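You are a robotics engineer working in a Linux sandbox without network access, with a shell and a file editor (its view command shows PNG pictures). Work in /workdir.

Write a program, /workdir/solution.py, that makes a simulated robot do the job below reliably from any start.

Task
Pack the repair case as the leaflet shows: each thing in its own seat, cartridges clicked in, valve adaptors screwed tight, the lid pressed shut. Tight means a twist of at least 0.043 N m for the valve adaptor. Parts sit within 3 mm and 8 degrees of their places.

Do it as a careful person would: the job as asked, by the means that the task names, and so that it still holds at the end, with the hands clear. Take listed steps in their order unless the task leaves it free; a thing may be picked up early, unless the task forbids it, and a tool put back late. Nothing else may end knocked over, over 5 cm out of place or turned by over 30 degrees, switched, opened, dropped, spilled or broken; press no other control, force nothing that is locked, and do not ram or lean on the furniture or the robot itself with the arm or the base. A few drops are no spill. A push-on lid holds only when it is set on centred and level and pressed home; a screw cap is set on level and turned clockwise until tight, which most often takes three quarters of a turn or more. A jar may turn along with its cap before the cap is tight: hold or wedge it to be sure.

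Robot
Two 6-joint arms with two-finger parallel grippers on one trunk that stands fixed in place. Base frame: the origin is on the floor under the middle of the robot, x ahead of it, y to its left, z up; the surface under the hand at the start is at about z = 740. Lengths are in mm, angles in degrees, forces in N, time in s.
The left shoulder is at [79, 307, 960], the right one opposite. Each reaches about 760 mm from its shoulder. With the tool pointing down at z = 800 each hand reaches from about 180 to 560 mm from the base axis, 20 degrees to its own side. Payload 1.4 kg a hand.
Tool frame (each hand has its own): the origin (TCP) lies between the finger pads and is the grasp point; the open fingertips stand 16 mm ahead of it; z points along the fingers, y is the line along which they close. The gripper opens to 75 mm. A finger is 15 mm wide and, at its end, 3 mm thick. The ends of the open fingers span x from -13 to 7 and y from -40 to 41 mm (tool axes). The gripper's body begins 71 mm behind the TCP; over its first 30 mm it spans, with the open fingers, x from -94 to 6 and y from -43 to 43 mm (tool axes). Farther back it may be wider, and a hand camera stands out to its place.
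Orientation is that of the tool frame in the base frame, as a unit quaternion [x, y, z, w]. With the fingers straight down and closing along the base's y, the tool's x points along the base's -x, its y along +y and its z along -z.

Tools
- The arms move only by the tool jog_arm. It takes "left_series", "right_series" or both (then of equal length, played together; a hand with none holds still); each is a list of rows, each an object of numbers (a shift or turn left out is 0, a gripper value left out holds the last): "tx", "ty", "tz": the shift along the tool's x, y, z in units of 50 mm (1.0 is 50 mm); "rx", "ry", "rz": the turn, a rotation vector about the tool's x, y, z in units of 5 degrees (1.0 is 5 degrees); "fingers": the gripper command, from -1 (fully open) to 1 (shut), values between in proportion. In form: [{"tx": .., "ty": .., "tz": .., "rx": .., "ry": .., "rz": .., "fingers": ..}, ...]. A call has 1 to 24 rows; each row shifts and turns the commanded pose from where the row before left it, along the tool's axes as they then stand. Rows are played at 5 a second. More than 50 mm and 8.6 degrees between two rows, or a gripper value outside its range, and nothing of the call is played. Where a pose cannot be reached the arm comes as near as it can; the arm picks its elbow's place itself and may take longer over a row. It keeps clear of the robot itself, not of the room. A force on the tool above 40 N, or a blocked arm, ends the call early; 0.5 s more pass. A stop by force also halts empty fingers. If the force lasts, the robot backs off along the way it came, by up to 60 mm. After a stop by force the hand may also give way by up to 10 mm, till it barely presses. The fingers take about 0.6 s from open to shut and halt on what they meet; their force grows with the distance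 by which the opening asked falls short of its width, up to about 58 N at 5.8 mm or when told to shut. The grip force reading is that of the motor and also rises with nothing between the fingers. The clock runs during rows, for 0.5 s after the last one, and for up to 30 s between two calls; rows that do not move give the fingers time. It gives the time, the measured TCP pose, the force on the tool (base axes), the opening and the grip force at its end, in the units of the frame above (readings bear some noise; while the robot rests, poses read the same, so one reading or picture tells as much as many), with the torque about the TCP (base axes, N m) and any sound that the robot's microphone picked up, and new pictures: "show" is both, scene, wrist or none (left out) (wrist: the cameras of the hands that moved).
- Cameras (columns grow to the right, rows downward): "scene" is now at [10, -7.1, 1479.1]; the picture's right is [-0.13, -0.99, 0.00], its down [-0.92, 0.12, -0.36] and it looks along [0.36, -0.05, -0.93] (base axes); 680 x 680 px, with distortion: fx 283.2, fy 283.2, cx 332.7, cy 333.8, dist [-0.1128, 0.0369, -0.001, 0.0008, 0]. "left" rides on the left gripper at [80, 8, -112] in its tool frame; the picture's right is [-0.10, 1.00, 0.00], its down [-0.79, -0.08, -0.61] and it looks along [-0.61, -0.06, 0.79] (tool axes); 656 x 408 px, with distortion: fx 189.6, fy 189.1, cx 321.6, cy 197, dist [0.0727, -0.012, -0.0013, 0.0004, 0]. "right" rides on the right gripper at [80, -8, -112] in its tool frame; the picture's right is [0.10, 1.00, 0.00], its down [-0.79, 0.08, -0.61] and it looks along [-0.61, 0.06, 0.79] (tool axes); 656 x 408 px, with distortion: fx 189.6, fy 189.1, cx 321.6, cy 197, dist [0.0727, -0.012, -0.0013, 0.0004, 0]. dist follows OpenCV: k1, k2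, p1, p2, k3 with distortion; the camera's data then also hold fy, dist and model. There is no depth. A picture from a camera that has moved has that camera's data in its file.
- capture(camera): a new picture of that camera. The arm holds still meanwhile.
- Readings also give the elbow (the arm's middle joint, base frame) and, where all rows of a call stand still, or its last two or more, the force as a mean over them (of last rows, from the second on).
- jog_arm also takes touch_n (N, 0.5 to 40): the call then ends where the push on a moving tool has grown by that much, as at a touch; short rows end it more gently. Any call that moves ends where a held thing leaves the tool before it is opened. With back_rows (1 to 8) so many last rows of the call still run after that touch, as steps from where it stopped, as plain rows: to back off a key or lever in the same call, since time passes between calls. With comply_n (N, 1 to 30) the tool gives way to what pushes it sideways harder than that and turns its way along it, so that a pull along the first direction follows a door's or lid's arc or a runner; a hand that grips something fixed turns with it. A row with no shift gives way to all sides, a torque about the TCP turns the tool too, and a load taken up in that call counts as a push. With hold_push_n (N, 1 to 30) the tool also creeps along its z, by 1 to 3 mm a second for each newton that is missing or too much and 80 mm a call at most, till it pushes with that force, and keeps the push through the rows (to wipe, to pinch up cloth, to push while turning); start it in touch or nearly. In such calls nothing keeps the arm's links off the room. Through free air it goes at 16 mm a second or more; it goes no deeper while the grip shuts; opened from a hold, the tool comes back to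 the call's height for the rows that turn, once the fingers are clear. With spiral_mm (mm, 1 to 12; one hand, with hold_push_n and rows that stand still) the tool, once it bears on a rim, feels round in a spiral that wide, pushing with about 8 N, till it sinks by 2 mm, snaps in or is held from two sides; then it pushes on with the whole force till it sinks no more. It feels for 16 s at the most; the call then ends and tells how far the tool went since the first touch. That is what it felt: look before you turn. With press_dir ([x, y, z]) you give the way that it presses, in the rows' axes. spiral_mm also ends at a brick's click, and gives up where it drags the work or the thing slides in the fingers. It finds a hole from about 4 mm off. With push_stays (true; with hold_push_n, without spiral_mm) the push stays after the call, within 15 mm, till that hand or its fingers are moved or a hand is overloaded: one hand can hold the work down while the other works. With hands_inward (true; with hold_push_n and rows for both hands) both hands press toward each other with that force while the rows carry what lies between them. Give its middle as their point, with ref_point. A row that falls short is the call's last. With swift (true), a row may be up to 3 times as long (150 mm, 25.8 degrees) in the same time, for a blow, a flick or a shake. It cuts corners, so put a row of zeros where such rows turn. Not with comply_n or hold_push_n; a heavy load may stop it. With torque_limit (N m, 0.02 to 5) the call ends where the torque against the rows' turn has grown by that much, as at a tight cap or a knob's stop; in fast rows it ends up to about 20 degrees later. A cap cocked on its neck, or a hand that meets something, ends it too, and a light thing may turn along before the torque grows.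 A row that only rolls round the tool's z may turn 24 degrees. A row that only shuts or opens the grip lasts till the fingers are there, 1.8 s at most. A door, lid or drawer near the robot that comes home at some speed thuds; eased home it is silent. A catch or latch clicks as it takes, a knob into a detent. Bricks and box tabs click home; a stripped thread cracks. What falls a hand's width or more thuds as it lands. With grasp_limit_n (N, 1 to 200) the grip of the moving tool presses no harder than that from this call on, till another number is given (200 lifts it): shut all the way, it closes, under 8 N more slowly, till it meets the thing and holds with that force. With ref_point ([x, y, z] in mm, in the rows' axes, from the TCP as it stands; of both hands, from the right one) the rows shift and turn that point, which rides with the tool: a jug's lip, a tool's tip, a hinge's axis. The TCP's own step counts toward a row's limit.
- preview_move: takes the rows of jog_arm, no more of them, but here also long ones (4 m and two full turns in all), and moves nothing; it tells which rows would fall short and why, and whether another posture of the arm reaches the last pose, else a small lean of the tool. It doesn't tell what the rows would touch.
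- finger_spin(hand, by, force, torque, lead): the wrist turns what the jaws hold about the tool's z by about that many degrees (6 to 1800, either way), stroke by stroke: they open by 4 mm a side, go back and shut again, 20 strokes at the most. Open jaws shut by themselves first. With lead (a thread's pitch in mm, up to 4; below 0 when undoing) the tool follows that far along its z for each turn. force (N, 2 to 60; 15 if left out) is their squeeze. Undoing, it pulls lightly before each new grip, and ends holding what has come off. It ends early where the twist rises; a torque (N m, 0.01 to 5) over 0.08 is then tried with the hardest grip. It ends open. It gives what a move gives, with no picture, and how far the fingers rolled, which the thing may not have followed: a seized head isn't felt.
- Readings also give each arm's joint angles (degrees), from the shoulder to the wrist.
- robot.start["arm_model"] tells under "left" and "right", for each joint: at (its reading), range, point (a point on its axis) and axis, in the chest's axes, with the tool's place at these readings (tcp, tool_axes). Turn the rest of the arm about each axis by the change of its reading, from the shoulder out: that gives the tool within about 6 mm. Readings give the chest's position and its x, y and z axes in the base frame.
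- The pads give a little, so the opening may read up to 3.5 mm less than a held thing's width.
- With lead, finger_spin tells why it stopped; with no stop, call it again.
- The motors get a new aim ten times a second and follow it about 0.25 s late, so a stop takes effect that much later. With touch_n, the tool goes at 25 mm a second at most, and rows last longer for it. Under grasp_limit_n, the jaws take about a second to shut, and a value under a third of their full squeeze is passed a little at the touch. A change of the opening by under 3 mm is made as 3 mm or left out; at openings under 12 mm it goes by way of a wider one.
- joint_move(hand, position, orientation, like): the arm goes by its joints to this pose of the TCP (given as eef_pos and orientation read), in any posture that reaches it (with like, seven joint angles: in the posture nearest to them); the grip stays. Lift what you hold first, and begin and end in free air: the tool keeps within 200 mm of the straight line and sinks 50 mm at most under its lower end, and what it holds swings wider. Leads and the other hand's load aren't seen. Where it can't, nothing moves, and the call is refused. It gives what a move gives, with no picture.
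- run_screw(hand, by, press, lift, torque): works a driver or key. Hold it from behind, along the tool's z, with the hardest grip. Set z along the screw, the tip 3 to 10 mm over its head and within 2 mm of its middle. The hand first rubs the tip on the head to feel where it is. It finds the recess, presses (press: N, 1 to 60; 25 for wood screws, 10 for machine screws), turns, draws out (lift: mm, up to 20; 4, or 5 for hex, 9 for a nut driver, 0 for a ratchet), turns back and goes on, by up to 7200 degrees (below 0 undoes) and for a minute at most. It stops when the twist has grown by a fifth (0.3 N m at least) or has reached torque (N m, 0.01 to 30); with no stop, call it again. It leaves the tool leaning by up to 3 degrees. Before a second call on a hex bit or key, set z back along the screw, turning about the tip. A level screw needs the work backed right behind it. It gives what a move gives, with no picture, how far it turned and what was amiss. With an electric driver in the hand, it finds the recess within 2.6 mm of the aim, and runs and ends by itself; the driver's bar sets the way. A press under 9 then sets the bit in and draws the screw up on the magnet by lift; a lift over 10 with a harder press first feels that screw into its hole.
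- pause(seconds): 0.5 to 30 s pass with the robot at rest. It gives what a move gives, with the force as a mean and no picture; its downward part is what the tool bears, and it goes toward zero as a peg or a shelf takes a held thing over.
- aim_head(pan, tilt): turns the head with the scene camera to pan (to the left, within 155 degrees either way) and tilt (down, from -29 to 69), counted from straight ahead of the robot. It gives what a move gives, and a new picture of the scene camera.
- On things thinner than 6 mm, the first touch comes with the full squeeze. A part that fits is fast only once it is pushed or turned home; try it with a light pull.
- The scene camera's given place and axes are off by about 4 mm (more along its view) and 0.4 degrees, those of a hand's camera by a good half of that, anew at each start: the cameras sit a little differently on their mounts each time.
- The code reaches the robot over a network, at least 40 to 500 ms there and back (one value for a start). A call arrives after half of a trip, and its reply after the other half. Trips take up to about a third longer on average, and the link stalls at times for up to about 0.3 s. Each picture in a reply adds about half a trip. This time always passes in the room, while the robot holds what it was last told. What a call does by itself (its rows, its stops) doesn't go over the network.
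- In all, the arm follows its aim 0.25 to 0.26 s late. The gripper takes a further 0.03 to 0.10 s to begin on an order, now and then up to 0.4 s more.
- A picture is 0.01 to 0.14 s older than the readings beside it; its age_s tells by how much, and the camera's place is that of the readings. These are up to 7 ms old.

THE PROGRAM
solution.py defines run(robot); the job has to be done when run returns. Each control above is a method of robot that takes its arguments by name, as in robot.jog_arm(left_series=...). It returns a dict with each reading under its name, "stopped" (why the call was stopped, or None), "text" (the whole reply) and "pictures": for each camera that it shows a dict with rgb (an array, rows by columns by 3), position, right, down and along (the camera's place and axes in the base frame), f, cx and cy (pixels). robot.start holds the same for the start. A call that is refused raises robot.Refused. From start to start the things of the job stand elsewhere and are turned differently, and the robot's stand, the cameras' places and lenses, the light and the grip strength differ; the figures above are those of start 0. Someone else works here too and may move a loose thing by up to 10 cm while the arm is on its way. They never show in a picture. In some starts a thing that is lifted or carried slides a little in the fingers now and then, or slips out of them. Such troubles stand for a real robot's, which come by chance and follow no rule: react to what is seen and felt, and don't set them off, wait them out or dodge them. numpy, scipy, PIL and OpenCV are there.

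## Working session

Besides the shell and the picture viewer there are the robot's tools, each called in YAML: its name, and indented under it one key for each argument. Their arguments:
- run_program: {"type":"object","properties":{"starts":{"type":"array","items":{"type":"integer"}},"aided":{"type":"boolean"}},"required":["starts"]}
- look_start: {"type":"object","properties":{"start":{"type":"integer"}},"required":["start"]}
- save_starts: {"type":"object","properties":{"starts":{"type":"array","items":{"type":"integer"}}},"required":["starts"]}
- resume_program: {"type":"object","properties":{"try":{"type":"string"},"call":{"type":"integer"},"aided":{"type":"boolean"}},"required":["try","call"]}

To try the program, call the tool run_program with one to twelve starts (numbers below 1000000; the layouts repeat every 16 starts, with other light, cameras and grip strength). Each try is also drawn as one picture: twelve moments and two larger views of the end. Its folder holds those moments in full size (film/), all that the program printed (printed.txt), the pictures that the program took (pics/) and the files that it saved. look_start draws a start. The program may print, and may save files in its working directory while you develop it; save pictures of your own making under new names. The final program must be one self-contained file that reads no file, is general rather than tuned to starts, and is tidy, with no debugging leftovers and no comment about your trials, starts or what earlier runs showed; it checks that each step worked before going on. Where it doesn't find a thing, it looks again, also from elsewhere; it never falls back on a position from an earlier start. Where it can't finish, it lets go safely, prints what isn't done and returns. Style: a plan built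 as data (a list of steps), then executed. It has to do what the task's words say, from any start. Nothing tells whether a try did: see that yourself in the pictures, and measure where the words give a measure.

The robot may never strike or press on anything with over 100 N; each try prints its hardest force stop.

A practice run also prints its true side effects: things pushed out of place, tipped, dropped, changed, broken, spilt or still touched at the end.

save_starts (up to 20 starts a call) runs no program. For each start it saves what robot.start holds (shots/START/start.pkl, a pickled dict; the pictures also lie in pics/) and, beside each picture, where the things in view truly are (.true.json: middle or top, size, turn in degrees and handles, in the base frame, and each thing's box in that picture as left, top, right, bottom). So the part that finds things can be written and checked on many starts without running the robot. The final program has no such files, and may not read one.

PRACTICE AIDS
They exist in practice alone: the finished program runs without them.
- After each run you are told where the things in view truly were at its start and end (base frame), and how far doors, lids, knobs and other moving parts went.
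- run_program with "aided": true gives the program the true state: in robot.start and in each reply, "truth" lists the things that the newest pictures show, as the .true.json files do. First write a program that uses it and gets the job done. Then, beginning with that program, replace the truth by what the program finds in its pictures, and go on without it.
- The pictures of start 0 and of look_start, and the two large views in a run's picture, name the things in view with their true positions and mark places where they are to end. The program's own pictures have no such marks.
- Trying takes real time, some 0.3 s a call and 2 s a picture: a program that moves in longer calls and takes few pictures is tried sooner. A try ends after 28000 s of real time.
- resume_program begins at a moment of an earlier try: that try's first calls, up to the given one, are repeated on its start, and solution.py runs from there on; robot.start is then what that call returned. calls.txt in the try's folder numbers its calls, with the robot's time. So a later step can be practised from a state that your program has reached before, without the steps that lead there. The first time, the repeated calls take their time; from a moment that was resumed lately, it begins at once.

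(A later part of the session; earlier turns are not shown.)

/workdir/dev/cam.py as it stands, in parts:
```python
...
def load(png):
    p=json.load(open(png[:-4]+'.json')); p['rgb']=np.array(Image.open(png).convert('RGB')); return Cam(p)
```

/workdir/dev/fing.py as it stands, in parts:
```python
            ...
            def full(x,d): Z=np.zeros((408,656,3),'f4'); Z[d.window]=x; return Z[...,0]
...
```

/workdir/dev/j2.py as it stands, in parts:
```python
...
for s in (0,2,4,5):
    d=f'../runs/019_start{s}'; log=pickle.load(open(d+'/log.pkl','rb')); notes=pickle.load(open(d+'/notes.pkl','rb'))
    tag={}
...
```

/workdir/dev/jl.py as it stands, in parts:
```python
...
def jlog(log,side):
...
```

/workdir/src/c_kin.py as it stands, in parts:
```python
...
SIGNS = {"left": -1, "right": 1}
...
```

```bash
cd /workdir; cat src/f_case.py src/g_parts.py src/i_room.py src/j_calibrate.py
```

```text
# ---------------------------------------------------------------- the case

CASE_HALF = (144.0, 87.0)
FLOOR, WALL_TOP, WALL_THICK = 6.0, 14.4, 2.8
CASE_GREY, BLACK = (130, 130, 130), (42, 42, 42)
LEVER_SEATS = [(-75.9, -1.9), (-75.9, 29.1), (-75.9, 60.0)]
CLIP_XS, CLIP_YS = (24.1, 60.1), (57.3, 19.2)
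PAD_SEATS = [(36.1, -49.9), (62.0, -49.9)]
CELL_SEATS = [(117.8, 63.9), (117.8, 37.0)]
STUDS = [(120.6, 7.7), (120.6, -22.9)]
TAPE_SEAT, TIN_SEAT, KEY_SEAT = (-107.8, -50.8), (-51.9, -50.9), (-1.85, -53.8)
HEAD_SEAT, GLUE_SEAT, CHALK_SEAT = (91.9, -20.9), (93.0, -59.9), (123.9, -61.9)


def case_mesh():
    def ring(place, inner, top, thick=2.6):
        return tube(inner, inner + thick, (FLOOR, top), CASE_GREY).moved(shift(*place))

    half_x, half_y = (half - WALL_THICK for half in CASE_HALF)
    wall = fence(half_x, half_y, WALL_THICK, (1.5, WALL_TOP), CASE_GREY)
    inner = (np.abs(wall.quads[..., :2]).max(1) < [half_x + 0.1, half_y + 0.1]).all(1)
    wall.quads[inner, :, 2] = np.maximum(wall.quads[inner, :, 2], FLOOR)
    clip = joined([box((-3.6, 3.6), ys, (FLOOR, top), BLACK)
                   for ys, top in (((-12.15, 12.15), 7.6), ((12.15, 14.05), 21.6), ((-14.05, -12.15), 21.6))])
    parts = [wall, ring(TAPE_SEAT, 0, 15.6, 10.9), ring(TIN_SEAT, 19.6, 10.5), ring(KEY_SEAT, 0, 19.8, 3.7),
             ring(HEAD_SEAT, 9.7, 13.1), ring(GLUE_SEAT, 10.6, 13.0)]
    parts += [fence(52.7, 8.7, 2.55, (FLOOR, 10.1), CASE_GREY).moved(shift(*seat)) for seat in LEVER_SEATS]
    parts += [fence(6.25, 21.85, 2.55, (FLOOR, 10.5), CASE_GREY).moved(shift(*seat)) for seat in PAD_SEATS]
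    parts += [clip.moved(shift(x, y)) for x in CLIP_XS for y in CLIP_YS]
    parts += [ring(seat, 6.75, 15.0) for seat in (*CELL_SEATS, CHALK_SEAT)]
    parts += [ring(seat, 0, 8.5, 5.5) for seat in STUDS]
    parts += [tube(0, 2.35, (8.5, 17.5), (165, 165, 165)).moved(shift(*seat)) for seat in STUDS]
    mesh = joined(parts)
    return mesh.only(mesh.normals[:, 2] > -0.5)


def stamp(heights, mesh, corner, scale=1, base=0.0):
    """Raise a map of heights to the top of a mesh. Rows run along y and columns along x."""
    tops = mesh.quads[..., 2].max(1) - base
    faces = np.flatnonzero(mesh.normals[:, 2] > 0.05)
    layer = np.zeros_like(heights)
    for face in faces[np.argsort(tops[faces])]:
        outline = np.rint((mesh.quads[face, :, :2] - corner) * scale * 16).astype(np.int32)
        cv2.fillConvexPoly(layer, outline, float(tops[face]), cv2.LINE_8, 4)
    np.maximum(heights, layer, out=heights)


def case_painter(mesh):
    """A function that paints the case on the bench, with its floor darker near the ribs."""
    corner, heights = np.array([-160, -100]), np.zeros((800, 1280), np.float32)
    stamp(heights, mesh, corner, 4, FLOOR)
    shade = np.exp(-0.35 * cv2.GaussianBlur(np.minimum(heights / 4, 1), (0, 0), 12)
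                   - 0.55 * cv2.GaussianBlur(np.minimum(heights / 12, 1), (0, 0), 17))
    sight_lines = {}

    def paint(picture, view, margin):
        drawing = draw(picture, mesh.moved(view), margin)
        if drawing is None:
            return None
        lens = picture.matrix.tobytes()
        if lens not in sight_lines:
            sight_lines[lens] = picture.rays(picture.grid()).reshape(picture.rgb.shape).astype(np.float32)
        eye = inverse(view).astype(np.float32)
        rays = sight_lines[lens][drawing.window] @ eye[:3, :3].T
        depth = (FLOOR - eye[2, 3]) / np.minimum(rays[..., 2], -1e-3)
        spots = eye[:2, 3] + rays[..., :2] * depth[..., None]
        inside = (np.abs(spots) < np.subtract(CASE_HALF, 0.5)).all(2)
        floor = sample(shade, (spots - corner) * 4)[..., None] * np.float32(CASE_GREY)
        ground = np.where(inside[..., None], floor, 0.8 * BENCH_COLOUR)
        drawing.colour = (drawing.colour + (1 - drawing.cover[..., None]) * ground).astype(np.float32)
        visible = inside & ~picture.hidden[drawing.window]
        if visible.any():
            drawing.colour *= np.median(picture.rgb[drawing.window][visible] / drawing.colour[visible], 0)
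        drawing.depth = np.where((drawing.depth == 0) & inside, depth, drawing.depth).astype(np.float32)
        drawing.cover = np.maximum(drawing.cover, inside).astype(np.float32)
        return drawing
    return paint


CASE_MESH = case_mesh()
CASE_SHELL = box(*((-half - 2, half + 2) for half in CASE_HALF), (0, WALL_TOP), CASE_GREY, 20)
paint_case = case_painter(CASE_MESH)


# ---------------------------------------------------------------- the things to pack

ALONG_X = turn_y(90)
ROUND = tuple(range(0, 360, 15))
LID_TOP, LID_SEAT_Z = 39.5, 1.2
LID_SHELL = box((-148, 148), (-91, 91), (0, LID_TOP), CASE_GREY, 20)


def lever_mesh(colour):
    def bar(*sections):
        return loft([(x, -7, 0, -half, half) for x, half in sections], colour).moved(ALONG_X)

    def ridge(start, end, half, top):
        return loft([(7, start, end, -half, half), (top - 1, start, end, -half, half),
                     (top, start + 0.8, end - 0.8, 0.8 - half, half - 0.8)], colour)

    hole = lathe([(4.7, 7, None), (3.3, 7, colour), (3.3, 0, np.multiply(colour, 0.45))], 12).moved(shift(-41.9))
    return joined([bar((-51.8, 5.8), (-49.2, 7.8), (-45.2, 7.8)), bar((-38.6, 7.8), (45.5, 7.8), (51.8, 4.7)), hole,
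                   *(box((-45.2, -38.6), ys, (0, 7), colour) for ys in ((3.3, 7.8), (-7.8, -3.3))),
                   ridge(-29, 29.7, 4.5, 11.7), ridge(45.2, 52, 4.8, 11.7)])


def turned(*outline):
    """A turned body that starts on its axis or at its bore."""
    return lathe([(*outline[0], None), *outline[1:]], sides=max(16, int(1.4 * max(row[0] for row in outline))))


def part_meshes():
    soot, slate, steel, white = (28, 29, 29), (50, 49, 49), (140, 140, 138), (200, 195, 190)
    brass, dull_brass, amber, rust = (190, 152, 70), (125, 100, 38), (150, 118, 32), (148, 74, 56)
    green, card = (48, 112, 58), (90, 65, 44)
    blocks = [box((x - 5.8, x + 5.8), (-4.6, 4.6), (5.5, 15), rust) for x in (-13.9, 0, 13.9)]
    return {
        "rim tape": turned((12, 0), (20.7, 0, soot), (20.7, 16, soot), (13, 16, slate), (12, 16, (165, 125, 92)), (12, 0, card)),
        "patch tin": turned((0, 0), (18.5, 0, steel), (18.5, 11, (120, 120, 120)), (19.2, 11, green), (19.2, 17, green), (0, 17, green)),
        "spoke key": turned((4.4, 0), (14.7, 0, steel), (14.7, 12, (105, 108, 106)), (4.4, 12, (150, 150, 150)), (4.4, 0, soot)),
        "brake pad": joined([box((-20.8, 20.8), (-5.3, 5.3), (0, 5.5), steel), *blocks]),
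        "glue pot": turned((0, 0), (9.7, 0, amber), (9.7, 20, amber), (6.8, 21.6, amber), (6.8, 31, white), (0, 31, white)),
        "chalk": turned((0, 0), (5.7, 0, white), (5.7, 30, white), (0, 30, white)),
        "inflator head": turned((0, 0), (8.5, 0, soot), (8.5, 14, (75, 20, 16)), (10, 14, soot), (10, 21.6, soot), (5, 21.6, slate),
                                (5, 30, (95, 74, 22)), (0, 30, brass)),
        "lamp cell": turned((0, 0), (5.7, 0, soot), (5.7, 19.5, soot), (5.7, 28.5, dull_brass), (1.9, 28.5, brass), (1.9, 30, white),
                            (0, 30, white)),
        "cartridge": turned((0, -44), (5.5, -42.5, steel), (9.3, -38.5, steel), (10.7, -33, steel), (10.7, -23, steel),
                            (10.7, 9.7, (165, 82, 28)), (10.7, 16, steel), (9, 23, steel), (4, 30, steel), (4, 44, steel),
                            (0, 44, steel)).moved(shift(z=11) @ ALONG_X),
        "valve adaptor": turned((0, 6), (3, 6, soot), (3, 0, (60, 45, 15)), (7.1, 0, dull_brass), (7.1, 11, (160, 128, 50)),
                                (3.4, 11, (160, 128, 50)), (3.4, 20, (160, 128, 50)), (0, 20, brass)),
        "lid": joined([box((-45.4, 45.4), (-7, 7), (15.7, 22.4), BLACK),
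                       *(box(xs, (-6.6, 6.6), (0, 15.7), BLACK) for xs in ((-45.4, -34.7), (34.7, 45.4)))]).moved(shift(z=LID_TOP)),
        "green lever": lever_mesh((45, 112, 62)), "yellow lever": lever_mesh((180, 140, 40)), "blue lever": lever_mesh((55, 85, 155)),
    }


@dataclass(eq=False)
class Kind:
    """A sort of thing. Its frame has the origin in the middle of its underside and x along its length.

    The fingertips end `tips` over its underside, and it sinks by `rim` into its seat. `spins` are the turns
    that leave it the same, and `holds` the places along it, each with a turn, where the fingers may take it.
    """
    name: str
    width: float
    tips: float
    rim: float
    seats: list
    spins: tuple = ROUND
    holds: tuple = ((0, 0),)
    grip: float = 40.0
    topples: bool = False
    ribbed: bool = False
    ledge: float = 0.0
    clear: tuple = ()

    def __post_init__(self):
        self.mesh = MESHES[self.name]
        self.bulk = joined([self.mesh, *self.clear])
        self.outline = np.unique(self.bulk.corners().round(1), axis=0)
        self.centre = (self.mesh.corners().min(0) + self.mesh.corners().max(0)) / 2
        self.middle = (self.outline.min(0) + self.outline.max(0)) / 2
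        self.size, self.span = np.ptp(self.outline, axis=0), np.ptp(self.mesh.corners(), axis=0).max()

    def width_for(self, grasp):
        """How wide it is between the fingers of tool poses in its own frame."""
        return np.where((np.abs(grasp[..., 0, 1]) > 0.7) & (self.spins != ROUND), self.size[0], self.width)

    def rests(self):
        """The ways it can rest on the bench."""
        return [np.eye(4)] + [shift(-self.centre[2], 0, self.size[0] / 2 + 0.2) @ ALONG_X] * self.topples


def seats_at(places, z=FLOOR, yaw=0):
    return [shift(x, y, z) @ turn_z(yaw) for x, y in places]


def both_ways(*places):
    return tuple(itertools.product(places, (0, 180)))


MESHES = part_meshes()
KINDS = {kind.name: kind for kind in (
    *(Kind(f"{colour} lever", 16, 9.5, 4.1, seats_at([seat]), (0,), both_ways(0, -10, 10, -20, 20), ribbed=True)
      for colour, seat in zip(("green", "yellow", "blue"), LEVER_SEATS)),
    Kind("cartridge", 22, 4.5, 14, seats_at([(42.1, y) for y in CLIP_YS], 7.6), (0,), ((-2.5, 0), (2.5, 180)), 60),
    Kind("spoke key", 30, 4, 13.8, seats_at([KEY_SEAT])),
    Kind("patch tin", 39, 7, 4.5, seats_at([TIN_SEAT])),
    Kind("rim tape", 42, 5, 9.6, seats_at([TAPE_SEAT]), grip=10),
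    Kind("brake pad", 11, 6.5, 4.5, seats_at(PAD_SEATS, yaw=90), (0, 180), ((0, 0), (-13, 0), (13, 0), (0, 90))),
    Kind("valve adaptor", 15, 3.5, 4.7, seats_at(STUDS, 12.8), topples=True),
    Kind("lamp cell", 12, 12, 9, seats_at(CELL_SEATS), topples=True),
    Kind("inflator head", 21, 10.5, 7.1, seats_at([HEAD_SEAT]), topples=True),
    Kind("chalk", 12, 12, 9, seats_at([CHALK_SEAT]), grip=30, topples=True),
    Kind("glue pot", 20, 10, 7, seats_at([GLUE_SEAT]), grip=30, topples=True),
    Kind("lid", 14, LID_TOP + 0.5, WALL_TOP - LID_SEAT_Z, seats_at([(0, 0)], LID_SEAT_Z), (0, 180), grip=60,
         ledge=LID_TOP, clear=(LID_SHELL,)),
)}
ADAPTOR, LID = KINDS["valve adaptor"], KINDS["lid"]


@dataclass(eq=False)
class Thing:
    """One of the things. Once it is packed, `seat` is its pose in the case."""
    kind: Kind
    pose: np.ndarray
    seat: np.ndarray = None

    @property
    def mesh(self):
        return self.kind.mesh.moved(self.pose)

    @property
    def bulk(self):
        return self.kind.bulk.moved(self.pose)

    @property
    def centre(self):
        return carry(self.pose, self.kind.centre)

    @property
    def lying(self):
        return lean_of(self.pose) > 45

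    @property
    def round(self):
        """Whether a turn on the bench leaves it the same."""
        return self.kind.spins == ROUND and not self.lying

    def headings(self, step):
        return [0] if self.round else range(0, 180 if len(self.kind.spins) == 2 else 360, step)

    def turned(self, angle):
        return Thing(self.kind, pose(self.centre) @ turn_z(angle) @ pose(-self.centre) @ self.pose)


# ---------------------------------------------------------------- room to move

MAP_CORNER, MAP_SHAPE = np.array([-100, -1000]), (2000, 1200)
DECK = box((-100, 150), (-432, 432), (BENCH_Z, 895), BLACK, 40)
CAMERA_BOX = box((-15, 15), (-22, 22), (-23, 1), BLACK, 10).moved(shift(80, 0, -112) @ turn_y(-37.6))


def spots_on(mesh, spacing):
    """Points that cover a mesh about evenly."""
    points = np.concatenate([mesh.corners(), mesh.quads.mean(1), ((mesh.quads + np.roll(mesh.quads, 1, 1)) / 2).reshape(-1, 3)])
    return points[np.unique(np.rint(points / spacing), axis=0, return_index=True)[1]]


BODY_SPOTS = spots_on(joined([box((-94, 8), (-48, 48), (-101, -69), BLACK, 12), box((-86, -2), (-60, 60), (-190, -101), BLACK, 12),
                              CAMERA_BOX]), 20)
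FINGER_SPOTS = np.vstack([spots_on(FINGER.only(FINGER.quads[..., 2].min(1) > 0), 2.5), spots_on(FINGER, 10)]) + [0, 0, 1]


def finger_spots(opening):
    one = carry(shift(y=np.asarray(opening) / 2), FINGER_SPOTS)
    return np.concatenate([one, one * [1, -1, 1]], -2)


def lowest(frame, points):
    """How high the lowest of some points is over the bench."""
    return carry(frame, points)[..., 2].min(-1) - BENCH_Z


def on_map(image, points):
    """A map's values under points of the base frame."""
    columns, rows = np.moveaxis(np.clip(points[..., :2] - MAP_CORNER + 0.5, 0, np.array(MAP_SHAPE[::-1]) - 1).astype(int), -1, 0)
    return image[rows, columns]


class Terrain:
    """How high things stand over the bench, widened by a small and by a large margin."""

    def __init__(self, fixtures, meshes):
        heights = fixtures.copy()
        for mesh in meshes:
            stamp(heights, mesh, MAP_CORNER, base=BENCH_Z)
        self.tight, self.loose = (cv2.dilate(heights, np.ones((size, size), np.uint8)) for size in (3, 25))

    def room(self, points, tight=False):
        """The least height of each set of points over what is under them."""
        return (points[..., 2] - BENCH_Z - on_map(self.tight if tight else self.loose, points)).min(-1)


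def paced(side, corners, pace):
    """Joint angles through the given ones, spaced for about `pace` mm a row."""
    tools = tool_pose(side, corners)
    lengths = np.maximum(norm(np.diff(tools[:, :3, 3], axis=0)), 4 * np.abs(np.diff(corners, axis=0)).max(1)) + 1e-6
    marks = np.concatenate([[0], np.cumsum(lengths)])
    shares = np.linspace(0, 1, 4 + math.ceil(marks[-1] / pace))[1:]
    eased = shares - np.sin(2 * np.pi * shares) / (2 * np.pi) * min(0.7, 0.2 + 4 / len(shares))
    return np.column_stack([np.interp(eased * marks[-1], marks, angles) for angles in corners.T])


def route(arm, goal, spots, terrain, margin=22.0):
    """Joint angles up, across and down to a tool pose, as low as is safe, or None."""
    start = arm.tool
    for level in np.arange(min(start[2, 3], goal[2, 3]), 1120, 12):
        rise, fall = (shift(z=np.linspace(0, max(level - end[2, 3], 0), 8)) @ end for end in (start, goal))
        across = arm.tool_at(np.linspace(arm.solve(rise[-1]), arm.solve(fall[-1]), 48))
        across[:, 2, 3] = np.linspace(rise[-1, 2, 3], fall[-1, 2, 3], 48)
        joints = np.clip(arm.solve(np.concatenate([rise, across, fall[::-1]])), JOINT_RANGE[0] + 2, JOINT_RANGE[1] - 2)
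        if terrain.room(carry(arm.tool_at(joints[7:-7]), spots)).min() > margin:
            return joints
    return None


def parking(side):
    return shift(170, -520 * SIGNS[side], 1010) @ turn_z(-50 * SIGNS[side]) @ DOWN


# ---------------------------------------------------------------- where the hands truly are

def find_mount(arm):
    """Correct the place of the hand's camera by where it sees the open fingers."""
    picture = arm.look(with_fingers=True)
    picture.hidden[238:] = True
    found = match(picture, painter(fingers_mesh(arm.opening), flat=True), inverse(arm.mount),
                  [4, 4, 4, 0.01, 0.01, 0.01], (2.5, 1.5, 1.0, 0.7))
    return inverse(found.view) if found.score > 0.6 else None


def viewpoints(arm, target, terrain, count):
    """Tool poses that look at a point from postures as unlike as can be."""
    yaw, tilt, roll, aside, distance = np.array(list(itertools.product(
        range(-135, 136, 15), (-25, -10, 5, 20, 35), (-25, 0, 25), (-22, 0, 22), (240, 300, 380)))).T
    turns = turn_z(yaw) @ turn_y(-tilt) @ turn_x(roll) @ DOWN
    eyes = turns @ arm.mount @ turn_x(10) @ turn_y(aside) @ shift(z=distance)
    tools = pose(target - eyes[:, :3, 3]) @ turns
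    joints = arm.solve(tools)
    fit = (joint_room(joints) > 8) & (-eyes[:, 2, 2] > 0.6) & (tools[:, 0, 3] > 260) & (tools[:, 2, 3] < 1020)
    fit[fit] = terrain.room(carry(tools[fit], np.vstack([BODY_SPOTS, finger_spots(FULL_OPENING)]))) > 50
    if not fit.any():
        return []
    tools, joints, cost = tools[fit], joints[fit], (np.abs(aside) + np.abs(roll) + np.abs(distance - 300) / 4)[fit]
    chosen = [np.argmin(cost + np.abs(joints[:, 5]) / 2)]
    while len(chosen) < count:
        apart = norm((joints[:, None] - joints[chosen]) * [1, 1, 1, 1, 1.3, 0.5]).min(1)
        chosen.append(np.argmax(apart - 0.3 * cost))
    return list(tools[chosen])


def fit_play(arm, sightings):
    """The play of the joints, from views of one thing at nearly one posture, reached from either side."""
    def misses(play):
        places = np.array([arm.tool_at(angles - way * play / 2) @ arm.mount @ view for angles, way, view in sightings])
        apart = to_six(inverse(places[:-1]) @ places[1:]) / [0.15, 0.15, 0.15, 0.04, 0.04, 0.04]
        return np.append(apart, (play - USUAL_PLAY) / (0.8 * USUAL_PLAY + 0.001))

    return np.clip(least_squares(misses, USUAL_PLAY, loss="soft_l1").x, 0, 0.8) * (USUAL_PLAY > 0)


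def fit_arms(arms, sightings, mounts, case):
    """Give the arms the offsets, chest and camera mounts that agree best with their views of the case.

    Returns the case's pose.
    """
    def apply(values):
        chest = shift(z=960) @ from_six(values[3:9]) @ shift(z=-960)
        for arm, own in zip(arms, values[9:].reshape(2, 12)):
            arm.chest, arm.frame, arm.offsets, arm.mount = chest, chest, own[:6], mounts[arm] @ from_six(own[6:])
        return case @ shift(values[0], values[1]) @ turn_z(values[2])

    def misses(scaled):
        place = apply(scaled * spread)
        seen = np.array([arm.tool_at(angles + arm.offsets) @ arm.mount @ view for arm, angles, view in sightings])
        return np.concatenate([(to_six(inverse(place) @ seen) / [1.4, 1.4, 1.0, 0.25, 0.25, 0.3]).ravel(), scaled])

    spread = np.array([4, 4, 0.7] + [3, 3, 3, 1, 1, 1.5] + 2 * ([2.0] * 6 + [0.3, 0.3, 1.0, 0.25, 0.25, 0.25]))
    return apply(least_squares(misses, np.zeros(len(spread)), loss="soft_l1", f_scale=2.5).x * spread)
```

```bash
cd /workdir; cat src/l_bench.py src/e_match.py; cat dev/yrun.py dev/y8.py dev/wrap.py build.sh
```

```text
# ---------------------------------------------------------------- what is on the bench

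FIXTURE_SLOPE = 1.8


class Bench:
    """The case, the things and the fixtures, as they were last seen."""

    def __init__(self):
        self.case, self.things = None, []
        self.fixtures = np.zeros(MAP_SHAPE, np.uint8)
        self.firm, self.beyond = np.zeros(MAP_SHAPE, bool), False
        stamp(self.fixtures, DECK, MAP_CORNER, base=BENCH_Z)
        for side in SIGNS:
            cv2.circle(self.fixtures, (arm_base(side)[:2] - MAP_CORNER).astype(int).tolist(), 112, 255, -1)

    def survey(self, picture):
        """Learn from the head's picture where the case is, where the bench ends, and what tall things stand on it."""
        self.case = find_case(picture)
        if self.case is None:
            raise Trouble("the case does not show")
        search = Search(picture, [CASE_SHELL.moved(self.case)])
        outline = cv2.convexHull(np.argwhere(search.top)[:, ::-1].astype(np.int32))
        within = cv2.fillConvexPoly(np.zeros(search.top.shape, np.uint8), outline, 1)
        intruding = (cv2.erode(within, disc(8)) > 0) & search.bulky
        heights = FIXTURE_SLOPE * COARSE * cv2.distanceTransform(search.bulky.astype(np.uint8), cv2.DIST_L2, 3)
        heights = np.minimum(heights, 255).astype(np.uint8) * grown(intruding.astype(np.uint8), 6)
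        self.fixtures = np.maximum(self.fixtures, cv2.resize(heights, MAP_SHAPE[::-1]))
        self.firm = cv2.resize(search.top.astype(np.uint8), MAP_SHAPE[::-1]) > 0
        self.beyond = grown(np.uint8(search.top), 16) == 0

    def loose(self, kind=None):
        return [thing for thing in self.things if thing.seat is None and kind in (None, thing.kind)]

    def missing(self):
        return [kind for kind in KINDS.values() for _ in kind.seats[sum(thing.kind is kind for thing in self.things):]]

    def search(self, picture, known=()):
        packed = [thing.mesh for thing in self.things if thing.seat is not None]
        return Search(picture, [CASE_SHELL.moved(self.case), *packed], self.beyond).pass_over(known)

    def update(self, picture):
        """Find the loose things anew in the head's picture. Those at the rim of what it shows stay as they were known."""
        def in_plain_view(thing):
            return sample(plain, [(thing.centre[:2] - MAP_CORNER) / COARSE]).any()

        search = self.search(picture)
        plain = cv2.erode(search.top.astype(np.uint8), disc(4))
        unseen = [thing for thing in self.loose() if not in_plain_view(thing)]
        self.things = [thing for thing in self.things if thing.seat is not None]
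        self.things += [find.thing for find in search.things(self.missing()) if find.likeness > 0.88 or in_plain_view(find.thing)]
        self.adopt([Find(thing, thing.kind.mesh) for thing in unseen])

    def adopt(self, finds):
        """Take up the likeliest finds of things that are missing."""
        for find in sorted(finds, key=lambda find: -find.likeness):
            if find.thing.kind in self.missing() and all(norm(other.centre - find.thing.centre) > 24 for other in self.things):
                self.things.append(find.thing)

    def follow_case(self, picture):
        """Find the case anew in the head's picture, unless it shows where it was."""
        clear = picture.without(self.meshes(*self.loose()), 1)
        found = match(clear, paint_case, picture.view_of(self.case), [8, 8, 0.1, 0.05, 0.05, 3], (2.5, 1.6, 1.0, 0.7))
        case = picture.camera @ found.view if found.score > 0.5 else find_case(picture)
        mark("follow", score=found.score, change=None if case is None else to_six(inverse(self.case) @ case))
        if case is not None:
            self.move_case(case)

    def move_case(self, case):
        for thing in self.things:
            if thing.seat is not None:
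                thing.pose = case @ inverse(self.case) @ thing.pose
        self.case = case

    def meshes(self, *but):
        return [thing.mesh for thing in self.things if thing not in but]

    def terrain(self, *but):
        case = [] if self.case is None else [CASE_MESH.moved(self.case)]
        return Terrain(self.fixtures, case + [thing.bulk for thing in self.things if thing not in but])

    def in_the_way(self, points):
        """The loose things that come near some points."""
        def meets(thing):
            return (np.abs(carry(inverse(thing.pose), points) - thing.kind.middle) < thing.kind.size / 2 + 12).all(-1).any()

        return list(filter(meets, self.loose()))

    def free_spots(self, thing, terrain, toward, kept_free=(), count=10):
        """Places with room to set a thing down, well within reach and spread out."""
        spots = np.mgrid[250:540:20, -560:561:20].reshape(2, -1).T
        radius = thing.kind.size.max() / 2 + 24
        blocked = ((terrain.tight > 0) | ~self.firm).astype(np.uint8)
        for point in kept_free:
            cv2.circle(blocked, (point[:2] - MAP_CORNER).astype(int).tolist(), 8, 1, -1)
        room, reach = on_map(cv2.distanceTransform(1 - blocked, cv2.DIST_L2, 3), spots), reaches(spots)
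        cost = (norm(spots - thing.pose[:2, 3]) + norm(spots - toward[:2])) / 4 + np.abs(reach - 380).min(0) / 3
        cost = np.where(room > radius, cost - 2 * np.minimum(room - radius, 30), np.inf)
        chosen = []
        while len(chosen) < count:
            shared = np.where(reach.max(0) < 470, cost, np.inf)
            best = (shared if len(chosen) % 2 and np.isfinite(shared).any() else cost).argmin()
            if np.isinf(cost[best]):
                break
            chosen.append(spots[best])
            cost[norm(spots - spots[best]) < 70] = np.inf
        return chosen


# ---------------------------------------------------------------- matching drawings to pictures

TONES = np.array([[0.33, 0.34, 0.33], [0.6, -0.6, 0], [0.3, 0.3, -0.6]], np.float32)


def band(rgb, weight, blur):
    """The detail of an image at one scale, as brightness and two colour differences, with shade taken out."""
    fine, wide = (smoothed(rgb, weight, sigma) @ TONES.T for sigma in (blur, 2.5 * blur + 2))
    return (fine - wide) / (np.maximum(wide[..., :1], 0) + 14)


@dataclass
class Match:
    view: np.ndarray
    score: float = 0.0
    count: int = 0
    information: np.ndarray = field(default_factory=lambda: np.zeros((6, 6)))


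def compare(picture, paint, view, blur):
    """The drawn and the real detail round a thing, or None where too little of it shows."""
    drawing = paint(picture, view, int(8 + 4 * blur))
    if drawing is None or min(drawing.cover.shape) < 8:
        return None
    weight = (~picture.hidden[drawing.window]).astype(np.float32)
    want = band(cv2.GaussianBlur(drawing.colour, (0, 0), 0.8), weight, blur)
    glare = np.asarray(drawing.glare)[..., None]
    real = band(np.where(glare, drawing.colour, picture.rgb[drawing.window]), weight, blur)
    usable = (grown(1 - weight, 1 + int(blur)) == 0) & (grown(drawing.cover, 1 + int(blur)) > 0)
    return (drawing, want, real, usable) if usable.sum() > 25 else None


def slide(picture, paint, view, blur, reach):
    """Turn the line of sight by up to `reach` pixels, to where the drawing fits the picture best."""
    found = compare(picture, paint, view, blur)
    if found is None:
        return view
    drawing, want, _, usable = found
    visible = (~picture.hidden).astype(np.float32)
    whole = band(picture.rgb, visible, blur) * visible[..., None]
    rows, columns = drawing.window
    area = cv2.copyMakeBorder(whole, *[reach] * 4, cv2.BORDER_CONSTANT)
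    area = area[rows.start:rows.stop + 2 * reach, columns.start:columns.stop + 2 * reach]
    overlap = cv2.matchTemplate(area, want * usable[..., None], cv2.TM_CCORR)
    energy = cv2.matchTemplate((area ** 2).sum(2), usable.astype(np.float32), cv2.TM_CCORR)
    best = np.array(cv2.minMaxLoc(overlap / np.sqrt(energy + 0.3 * (want[usable] ** 2).sum()))[3]) - reach
    middle = np.argwhere(usable).mean(0)[::-1] + [columns.start, rows.start]
    before, after = (ray / norm(ray) for ray in picture.rays([middle, middle + best]))
    return pose(turn=cv2.Rodrigues(np.cross(before, after))[0]) @ view


def match(picture, paint, view, spread, blurs, anchor=None):
    """Move a thing's pose in the camera's frame till its drawing lies on the picture.

    `spread` holds how far it may stray from `anchor` in each of its own six freedoms.
    """
    anchor = view if anchor is None else anchor
    prior = np.diag(1 / np.asarray(spread, float) ** 2)
    nudges = [from_six(0.01 * unit) for unit in np.eye(6)]
    result = Match(view)
    for blur in blurs:
        found = compare(picture, paint, view, blur)
        if found is None:
            return Match(view)
        drawing, want, real, usable = found
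        slope = np.stack(np.gradient(want, axis=(1, 0)), -1)
        strength = np.sqrt((slope ** 2).sum((2, 3)))
        depth = np.where(drawing.depth > 0, drawing.depth, grown(drawing.depth, 4))
        chosen = np.argwhere(usable & (depth > 0) & (strength > 0.12 * np.percentile(strength[usable], 95)))
        if len(chosen) < 20:
            return Match(view)
        stride = 1 + len(chosen) // 9000
        rows, columns = chosen[::stride].T
        corner = np.array([drawing.window[1].start, drawing.window[0].start])
        points = carry(inverse(view), picture.rays(np.stack([columns, rows], 1) + corner) * depth[rows, columns, None])
        here = picture.pixels(carry(view, points))
        motion = np.stack([picture.pixels(carry(view @ nudge, points)) - here for nudge in nudges], -1) / 0.01
        jacobian = slope[rows, columns] @ motion
        wanted = want[rows, columns]
        weight = np.ones((len(rows), 1))
        for _ in range(8):
            got = sample(real, picture.pixels(carry(view, points)) - corner)
            gain = math.sqrt((weight * got ** 2).sum() / (weight * wanted ** 2).sum() + 1e-9)
            error = got / gain - wanted
            size = (error ** 2).sum(1, keepdims=True)
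            noise = np.median(size) + 1e-5
            weight = 1 / (1 + size / (4 * noise))
            weighted = (jacobian * weight[..., None]).reshape(-1, 6) * stride / (noise * (6 + 8 * blur ** 2))
            information = weighted.T @ jacobian.reshape(-1, 6)
            pull = weighted.T @ error.ravel() + prior @ to_six(inverse(anchor) @ view)
            view = view @ from_six(-np.linalg.solve(information + prior, pull))
        score = (got * wanted).sum() / math.sqrt((got ** 2).sum() * (wanted ** 2).sum() + 1e-9)
        result = Match(view, float(score), len(chosen), information)
    return result


def measured(picture, mesh, guess, spread, blurs, axes=None, reach=0, backdrop=None):
    """The pose of a mesh that is near a guess, and how well it fits. `spread` counts along `axes`, from its middle."""
    corners = mesh.corners()
    middle = pose(carry(guess, (corners.min(0) + corners.max(0)) / 2), axes)
    paint = painter(mesh.moved(inverse(middle) @ guess), backdrop)
    anchor = picture.view_of(middle)
    found = match(picture, paint, slide(picture, paint, anchor, blurs[0], reach) if reach else anchor, spread, blurs, anchor)
    return picture.camera @ found.view @ inverse(middle) @ guess, found.score


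def creases(picture):
    """Where the picture changes from row to row, whatever the colours on either side."""
    detail = band(picture.rgb, np.ones(picture.hidden.shape, np.float32), 0.7)
    strength = cv2.GaussianBlur(norm(np.gradient(detail, axis=0)), (5, 1), 1.2)
    strength = strength / (strength + 0.03)
    return strength - cv2.GaussianBlur(strength, (1, 11), 0, sigmaY=2)


class Imprint:
    """How a held thing looked to the hand's camera, to tell later whether it has shifted in the fingers."""

    def __init__(self, picture, mesh):
        drawing = draw(picture, mesh.moved(inverse(picture.camera)), fine=1)
        area = np.zeros_like(picture.hidden)
        area[drawing.window] = grown(drawing.cover, 2) > 0
        area[:8], area[-8:] = False, False
        self.rows, self.columns = np.nonzero(area & ~picture.hidden)
        self.values = creases(picture)[self.rows, self.columns]

    def likeness(self, picture):
        """How well it fits a picture when it is shifted by -7 to 7 rows."""
        values = creases(picture)[self.rows + np.arange(-7, 8)[:, None], self.columns]
        return values @ self.values / (norm(values) * norm(self.values) + 1e-9)

    def fits(self, picture):
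        likeness = self.likeness(picture)
        return likeness[7] > max(0.1, likeness.max() - 0.12)




# ================= dev: go on after failed steps
import traceback as _tb2
ONLY = None
def run(robot):
    packer = Packer(robot)
    for step in PLAN:
        if ONLY and not any(w in step.text for w in ONLY): continue
        try:
            ok = packer.carry_out(step)
            if not ok:
                print('FAILED', step.text); packer.recover(step)
        except Exception:
            print('CRASH', step.text, _tb2.format_exc()[-700:])
            try: packer.recover(step)
            except Exception: print('CRASH2', _tb2.format_exc()[-400:])
        mark('state', things=np.array([[list(KINDS).index(t.kind.name), *t.centre, t.seat is not None] for t in packer.bench.things]).reshape(-1, 5), case=packer.bench.case)
ONLY = ['look', 'bring', 'yellow', 'adaptor', 'cell 2', 'pot', 'lid', 'clear']
ATTEMPTS = 3
_st = Hands.screw_tight
_n = [0]
def _screw(self, thing):
    _n[0] += 1
    return _st(self, thing, 40 if _n[0] == 1 else 15)
Hands.screw_tight = _screw


# ================= dev wrapper
import pickle as _pk, time as _tm, traceback as _tb
def _small(r):
    if not r.get('pictures'): return r
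    return {**r,'pictures':{n:{**d,'rgb':cv2.imencode('.jpg',np.ascontiguousarray(np.asarray(d['rgb'])[...,2::-1]),[cv2.IMWRITE_JPEG_QUALITY,90,cv2.IMWRITE_JPEG_SAMPLING_FACTOR,cv2.IMWRITE_JPEG_SAMPLING_FACTOR_444])[1].tobytes()} for n,d in r['pictures'].items()}}
class _Log:
    def __init__(s,r): s._r=r; s.start=r.start; s.Refused=r.Refused; s.log=[('start',{},r.start)]; s.tag=''
    def __getattr__(s,name):
        def f(**k):
            try: out=getattr(s._r,name)(**k)
            except s.Refused as e: s.log.append((name,k,str(e))); raise
            s.log.append((name,k,_small(out))); return out
        return f
NOTES=[]
def mark(tag,**k): NOTES.append((tag,len(_ROBOT.log)-1,k))
_run=run
def run(robot):
    global _ROBOT
    _ROBOT=_Log(robot); t=_tm.time()
    try: _run(_ROBOT)
    except Exception: print(_tb.format_exc()[-1500:])
    finally:
        _pk.dump(_ROBOT.log,open('log.pkl','wb')); _pk.dump(NOTES,open('notes.pkl','wb')); print('real',round(_tm.time()-t),'cpu',round(_tm.process_time()))
#!/bin/bash
# usage: build.sh [dev files...]  (no args: final build)
cd /workdir
if [ $# -eq 0 ]; then cat src/*.py > solution.py; else cat src/*.py "$@" dev/wrap.py > solution.py; fi
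python3 -c "import ast;ast.parse(open('/workdir/solution.py').read())" && wc -l solution.py
python3 dev/lint.py
```

```bash
cd /workdir/dev; cat jl.py j3.py tr.py env.py; grep -l spiral *.py; ls ../runs; sed -n 1,40p ov.py
```

```text
# joint log: per call, aims (relative to previous reading) and achieved change
from env import *
import numpy as np
globals().update(load_src())
np.set_printoptions(linewidth=220,suppress=True,precision=2)
def jlog(log,side):
    r0=log[0][2]; q=read_joints(side,r0); aim=tool_pose(side,q); out=[]
    for i,(name,k,r) in enumerate(log[1:],1):
        if not isinstance(r,dict) or side+'_eef_pos' not in r: continue
        q1=read_joints(side,r); A=[]
        if name=='joint_move' and k['hand']==side: aim=pose(k['position'],Rotation.from_quat(k['orientation']).as_matrix())
        for row in k.get(side+'_series',[]) if name=='jog_arm' else []:
            aim=aim@from_six(np.array([row.get(n,0) for n in('tx','ty','tz','rx','ry','rz')])*[50,50,50,5,5,5]); A.append(joints_for(side,aim))
        if A: out.append((i,q,np.array(A),q1,r))
        q=q1
    return out
def g(v): return ' '.join(f'{x:5.2f}' for x in v)
if __name__=='__main__':
    log=pickle.load(open(sys.argv[1]+'/log.pkl','rb')); a,b=int(sys.argv[2]),int(sys.argv[3])
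    for side in SIGNS:
        for i,q,A,q1,r in jlog(log,side):
            if a<=i<=b:
                D=A-q; pk=D[np.abs(D).argmax(0),range(6)]
                print(i,side[0],len(A),'pk',g(pk),'|end',g(D[-1]),'|got',g(q1-q),'| z %.1f'%r[side+'_eef_pos'][2], ('q '+str(q.round(0)) if i==a else ''))
import pickle,numpy as np
R=pickle.load(open('j2.pkl','rb'))
def q(v): return ' '.join('%.2f'%x for x in np.percentile(v,[5,25,50,75,95]))+f' n{len(v)}' if len(v)>3 else '-'
for s in (0,2,4,5):
  for side in('left','right'):
    X=[r for r in R if r[0]==s and r[1]==side and r[4]==1 and not r[9] and r[7]>.7]
    print(s,side,'j2 down free',q([r[6]*440/r[8] for r in X if r[3]=='free' and r[5]>0]),'| up',q([r[6]*440/r[8] for r in X if r[3]=='free' and r[5]<0]),'| sunk',q([r[6]*440/r[8] for r in X if r[3]=='sunk' and r[5]>0]))
for s in (2,5):
  for j in range(6):
    X=[r for r in R if r[0]==s and r[1]=='right' and r[4]==j and r[7]>.5 and r[3] in('free','other')]
    print(s,'j',j+1,'nolid +',q([r[6] for r in X if not r[9] and r[5]>0]),' -',q([r[6] for r in X if not r[9] and r[5]<0]),'| lid +',q([r[6] for r in X if r[9] and r[5]>0]),' -',q([r[6] for r in X if r[9] and r[5]<0]))
from ov import *
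def truth_at(log,i):
    r=log[i][2]
    return r.get('truth') if isinstance(r,dict) else None
if __name__=='__main__':
    log,notes=load_run(sys.argv[1])
    for i in map(int,sys.argv[2:]):
        T=truth_at(log,i); print(i,[t for t in T if 'lever' in t['name'] or 'case' in t['name']] if T else None)
import glob,pickle,sys,os
from PIL import Image
def load_src(*names):
    g={}
    import types
    m=types.ModuleType('sol'); sys.modules['sol']=m; m.MARKS=[]; m.mark=lambda tag,**k: m.MARKS.append((tag,k))
    for f in sorted(glob.glob('/workdir/src/*.py')):
        if names and os.path.basename(f)[0] not in names: continue
        exec(compile(open(f).read(),f,'exec'),m.__dict__)
    return {k:v for k,v in m.__dict__.items() if not k.startswith('__')}
def montage(ims,cols,path,scale=1):
    import numpy as np
    ims=[Image.fromarray(np.clip(i,0,255).astype('uint8')) for i in ims]
    if scale!=1: ims=[i.resize((int(i.width*scale),int(i.height*scale)),Image.BICUBIC) for i in ims]
    w=max(i.width for i in ims); h=max(i.height for i in ims)
    M=Image.new('RGB',(w*cols,h*((len(ims)+cols-1)//cols)))
    for k,i in enumerate(ims): M.paste(i,((k%cols)*w,(k//cols)*h))
    M.save(path)
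002_start5
003_start5
004_start7
005_start7
006_start7
007_start10
008_start10
009_start26
010_start0
010_start1
010_start2
010_start3
010_start4
010_start5
010_start6
010_start7
011_start10
011_start11
011_start12
011_start13
011_start14
011_start15
011_start8
011_start9
012_start0
013_start0
014_start0
015_start0
016_start0
016_start10
016_start12
016_start3
017_start0
017_start10
017_start12
017_start3
018_start10
018_start13
018_start3
018_start7
019_start0
019_start2
019_start4
019_start5
from env import *
import numpy as np, cv2
np.set_printoptions(linewidth=220,suppress=True,precision=1)
globals().update(load_src())
_C={}
def load_run(d):
    if d not in _C: _C.clear(); _C[d]=(pickle.load(open(d+'/log.pkl','rb')),pickle.load(open(d+'/notes.pkl','rb')))
    return _C[d]
def unpack(d): return {**d,'rgb':cv2.imdecode(np.frombuffer(d['rgb'],np.uint8),1)[...,::-1]} if isinstance(d['rgb'],bytes) else d
def pic_at(log,i,side):
    for j in range(i,-1,-1):
        r=log[j][2]
        if isinstance(r,dict) and side in r.get('pictures',{}): return Picture(unpack(r['pictures'][side])),r
def outline(img,P,mesh,col,Z,lo):
    Q=object.__new__(Picture); vars(Q).update(vars(P)); Q.matrix=P.matrix.copy(); Q.matrix[:2]*=Z; Q.matrix[:2,2]+=(Z-1)/2-np.array(lo)*Z; Q.height,Q.width=img.shape[:2]
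    d=draw(Q,mesh.moved(inverse(P.camera)),2,1)
    if d is None: return
    g=(d.colour.sum(2)/3+200*d.cover).astype(np.float32); e=(np.abs(cv2.Sobel(g,-1,1,0,ksize=1))+np.abs(cv2.Sobel(g,-1,0,1,ksize=1)))>22
    e=e&(d.cover>0.5)
    img[d.window][e]=0.4*img[d.window][e]+0.6*np.array(col)
def tile(P,centre,meshes,half=55,Z=3,text='',gamma=0.75):
    c=P.pixels(carry(inverse(P.camera),centre)); lo=np.clip(np.rint(c-half).astype(int),0,[P.width-2*half,P.height-2*half])
    img=cv2.resize(P.rgb[lo[1]:lo[1]+2*half,lo[0]:lo[0]+2*half],None,fx=Z,fy=Z,interpolation=cv2.INTER_CUBIC); img=255*(np.clip(img,0,255)/255)**gamma
    for m,col in meshes: outline(img,P,m,col,Z,lo)
    img=np.clip(img,0,255).astype(np.uint8); cv2.putText(img,text,(3,13),0,0.45,(255,255,0),1); return img
def tiles(d,ids,case=False,half=55,Z=3,raw=False):
    log,notes=load_run(d); out=[]
    for t,i,k in notes:
        if i in ids and 'camera' in k:
            P,r=pic_at(log,i,k['side']); P.camera=k['camera']; K=KINDS[k['kind']]
            ms=[(K.mesh.moved(k['found']),(255,0,255))]+([(CASE_MESH.moved(k['case']),(0,255,255))] if case and 'case' in k else [])
            c=carry(k['found'],K.centre)
            if raw: out.append(tile(P,c,[],half,Z,f"{t}{i}"))
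            out.append(tile(P,c,ms,half,Z,f"{t}{i} {k['score']:.2f}"))
    return out
if __name__=='__main__':
    a=sys.argv; ids=[int(x) for x in a[2:] if x.isdigit()]
    montage(tiles(a[1],ids,'case' in a,raw='raw' in a),4,'/workdir/v/ov.png')
```

```bash
cd /workdir/dev; cat j2.py | head -40; cat > j4.py <<'E'
# per-joint: peak aim beyond the reached reading, by direction, over time
from jl import *
import cv2
def lags(log,side):
    out=[]
    for i,q,A,q1,r in jlog(log,side):
        for j in range(6):
            d=q1[j]-q[j]
            if abs(d)<0.6 or len(A)<8: continue
            w=np.sign(d); tail=A[-4:,j]
            if len(A)>=4 and abs(A[-2,j]-A[-3,j])<1e-3 and (A[-2,j]-A[-1,j])*w>0.05:
                out.append((i,j,np.sign(A[-2,j]-A[-1,j]),A[-2,j]-q1[j],q1))
            elif len(A)>=4 and abs(A[-2,j]-A[-3,j])<1e-3 and abs(A[-2,j]-A[-1,j])>0.05:
                out.append((i,j,np.sign(A[-2,j]-A[-1,j]),A[-2,j]-q1[j],q1))
    return out
if __name__=='__main__':
    runs=sys.argv[1:]
    W,H=460,130; img=np.full((6*H,len(runs)*W,3),255,np.uint8)
    for c,d in enumerate(runs):
        log=pickle.load(open('../runs/'+d+'/log.pkl','rb')); n=len(log)
        for j in range(6):
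            for v in range(-3,4): cv2.line(img,(c*W,int(j*H+H/2-v*18)),(c*W+W-6,int(j*H+H/2-v*18)),(225,)*3 if v else (120,)*3)
            cv2.putText(img,f'{d} j{j+1}',(c*W+2,j*H+10),0,.35,(0,0,0))
        for side in SIGNS:
            for i,j,w,l,q in lags(log,side):
                col=((0,0,220) if w>0 else (0,150,255)) if side=='left' else ((220,0,0) if w>0 else (0,170,0))
                cv2.circle(img,(int(c*W+i/n*(W-8)),int(j*H+H/2-np.clip(l,-3.5,3.5)*18)),1,col,-1)
    cv2.imwrite('../v/j4.png',img)
E
python3 j4.py 019_start0 019_start2 019_start4 019_start5
```

```text
from jl import *
R=[]
for s in (0,2,4,5):
    d=f'../runs/019_start{s}'; log=pickle.load(open(d+'/log.pkl','rb')); notes=pickle.load(open(d+'/notes.pkl','rb'))
    tag={}
    for t,i,k in notes: tag.setdefault(i,[]).append(t)
    lid=[i for t,i,k in notes if t=='begin' and 'lid' in k['kind']][0]
    for side in SIGNS:
        for i,q,A,q1,r in jlog(log,side):
            if len(A)<6 or r['stopped']: continue
            reach=norm((tool_pose(side,q1)@[-44,0,-120,1])[:2]-arm_base(side)[:2])
            nx=tag.get(i+1,[]); cls='sunk' if 'sunk' in nx else 'twist' if 'twist' in nx else 'free' if ('over' in nx or 'thing' in nx or 'load' in nx) else 'other'
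            for j in range(6):
                lead=A[-2,j]-A[-1,j]
                if abs(lead)>.1: R.append((s,side,i,cls,j,np.sign(lead),(A[-2,j]-q1[j])*np.sign(lead),abs(q1[j]-q[j]),reach,i>lid and r[side+'_width']<15 and r[side+'_width']>12,abs(lead),len(A)))
pickle.dump(R,open('j2.pkl','wb'))
```

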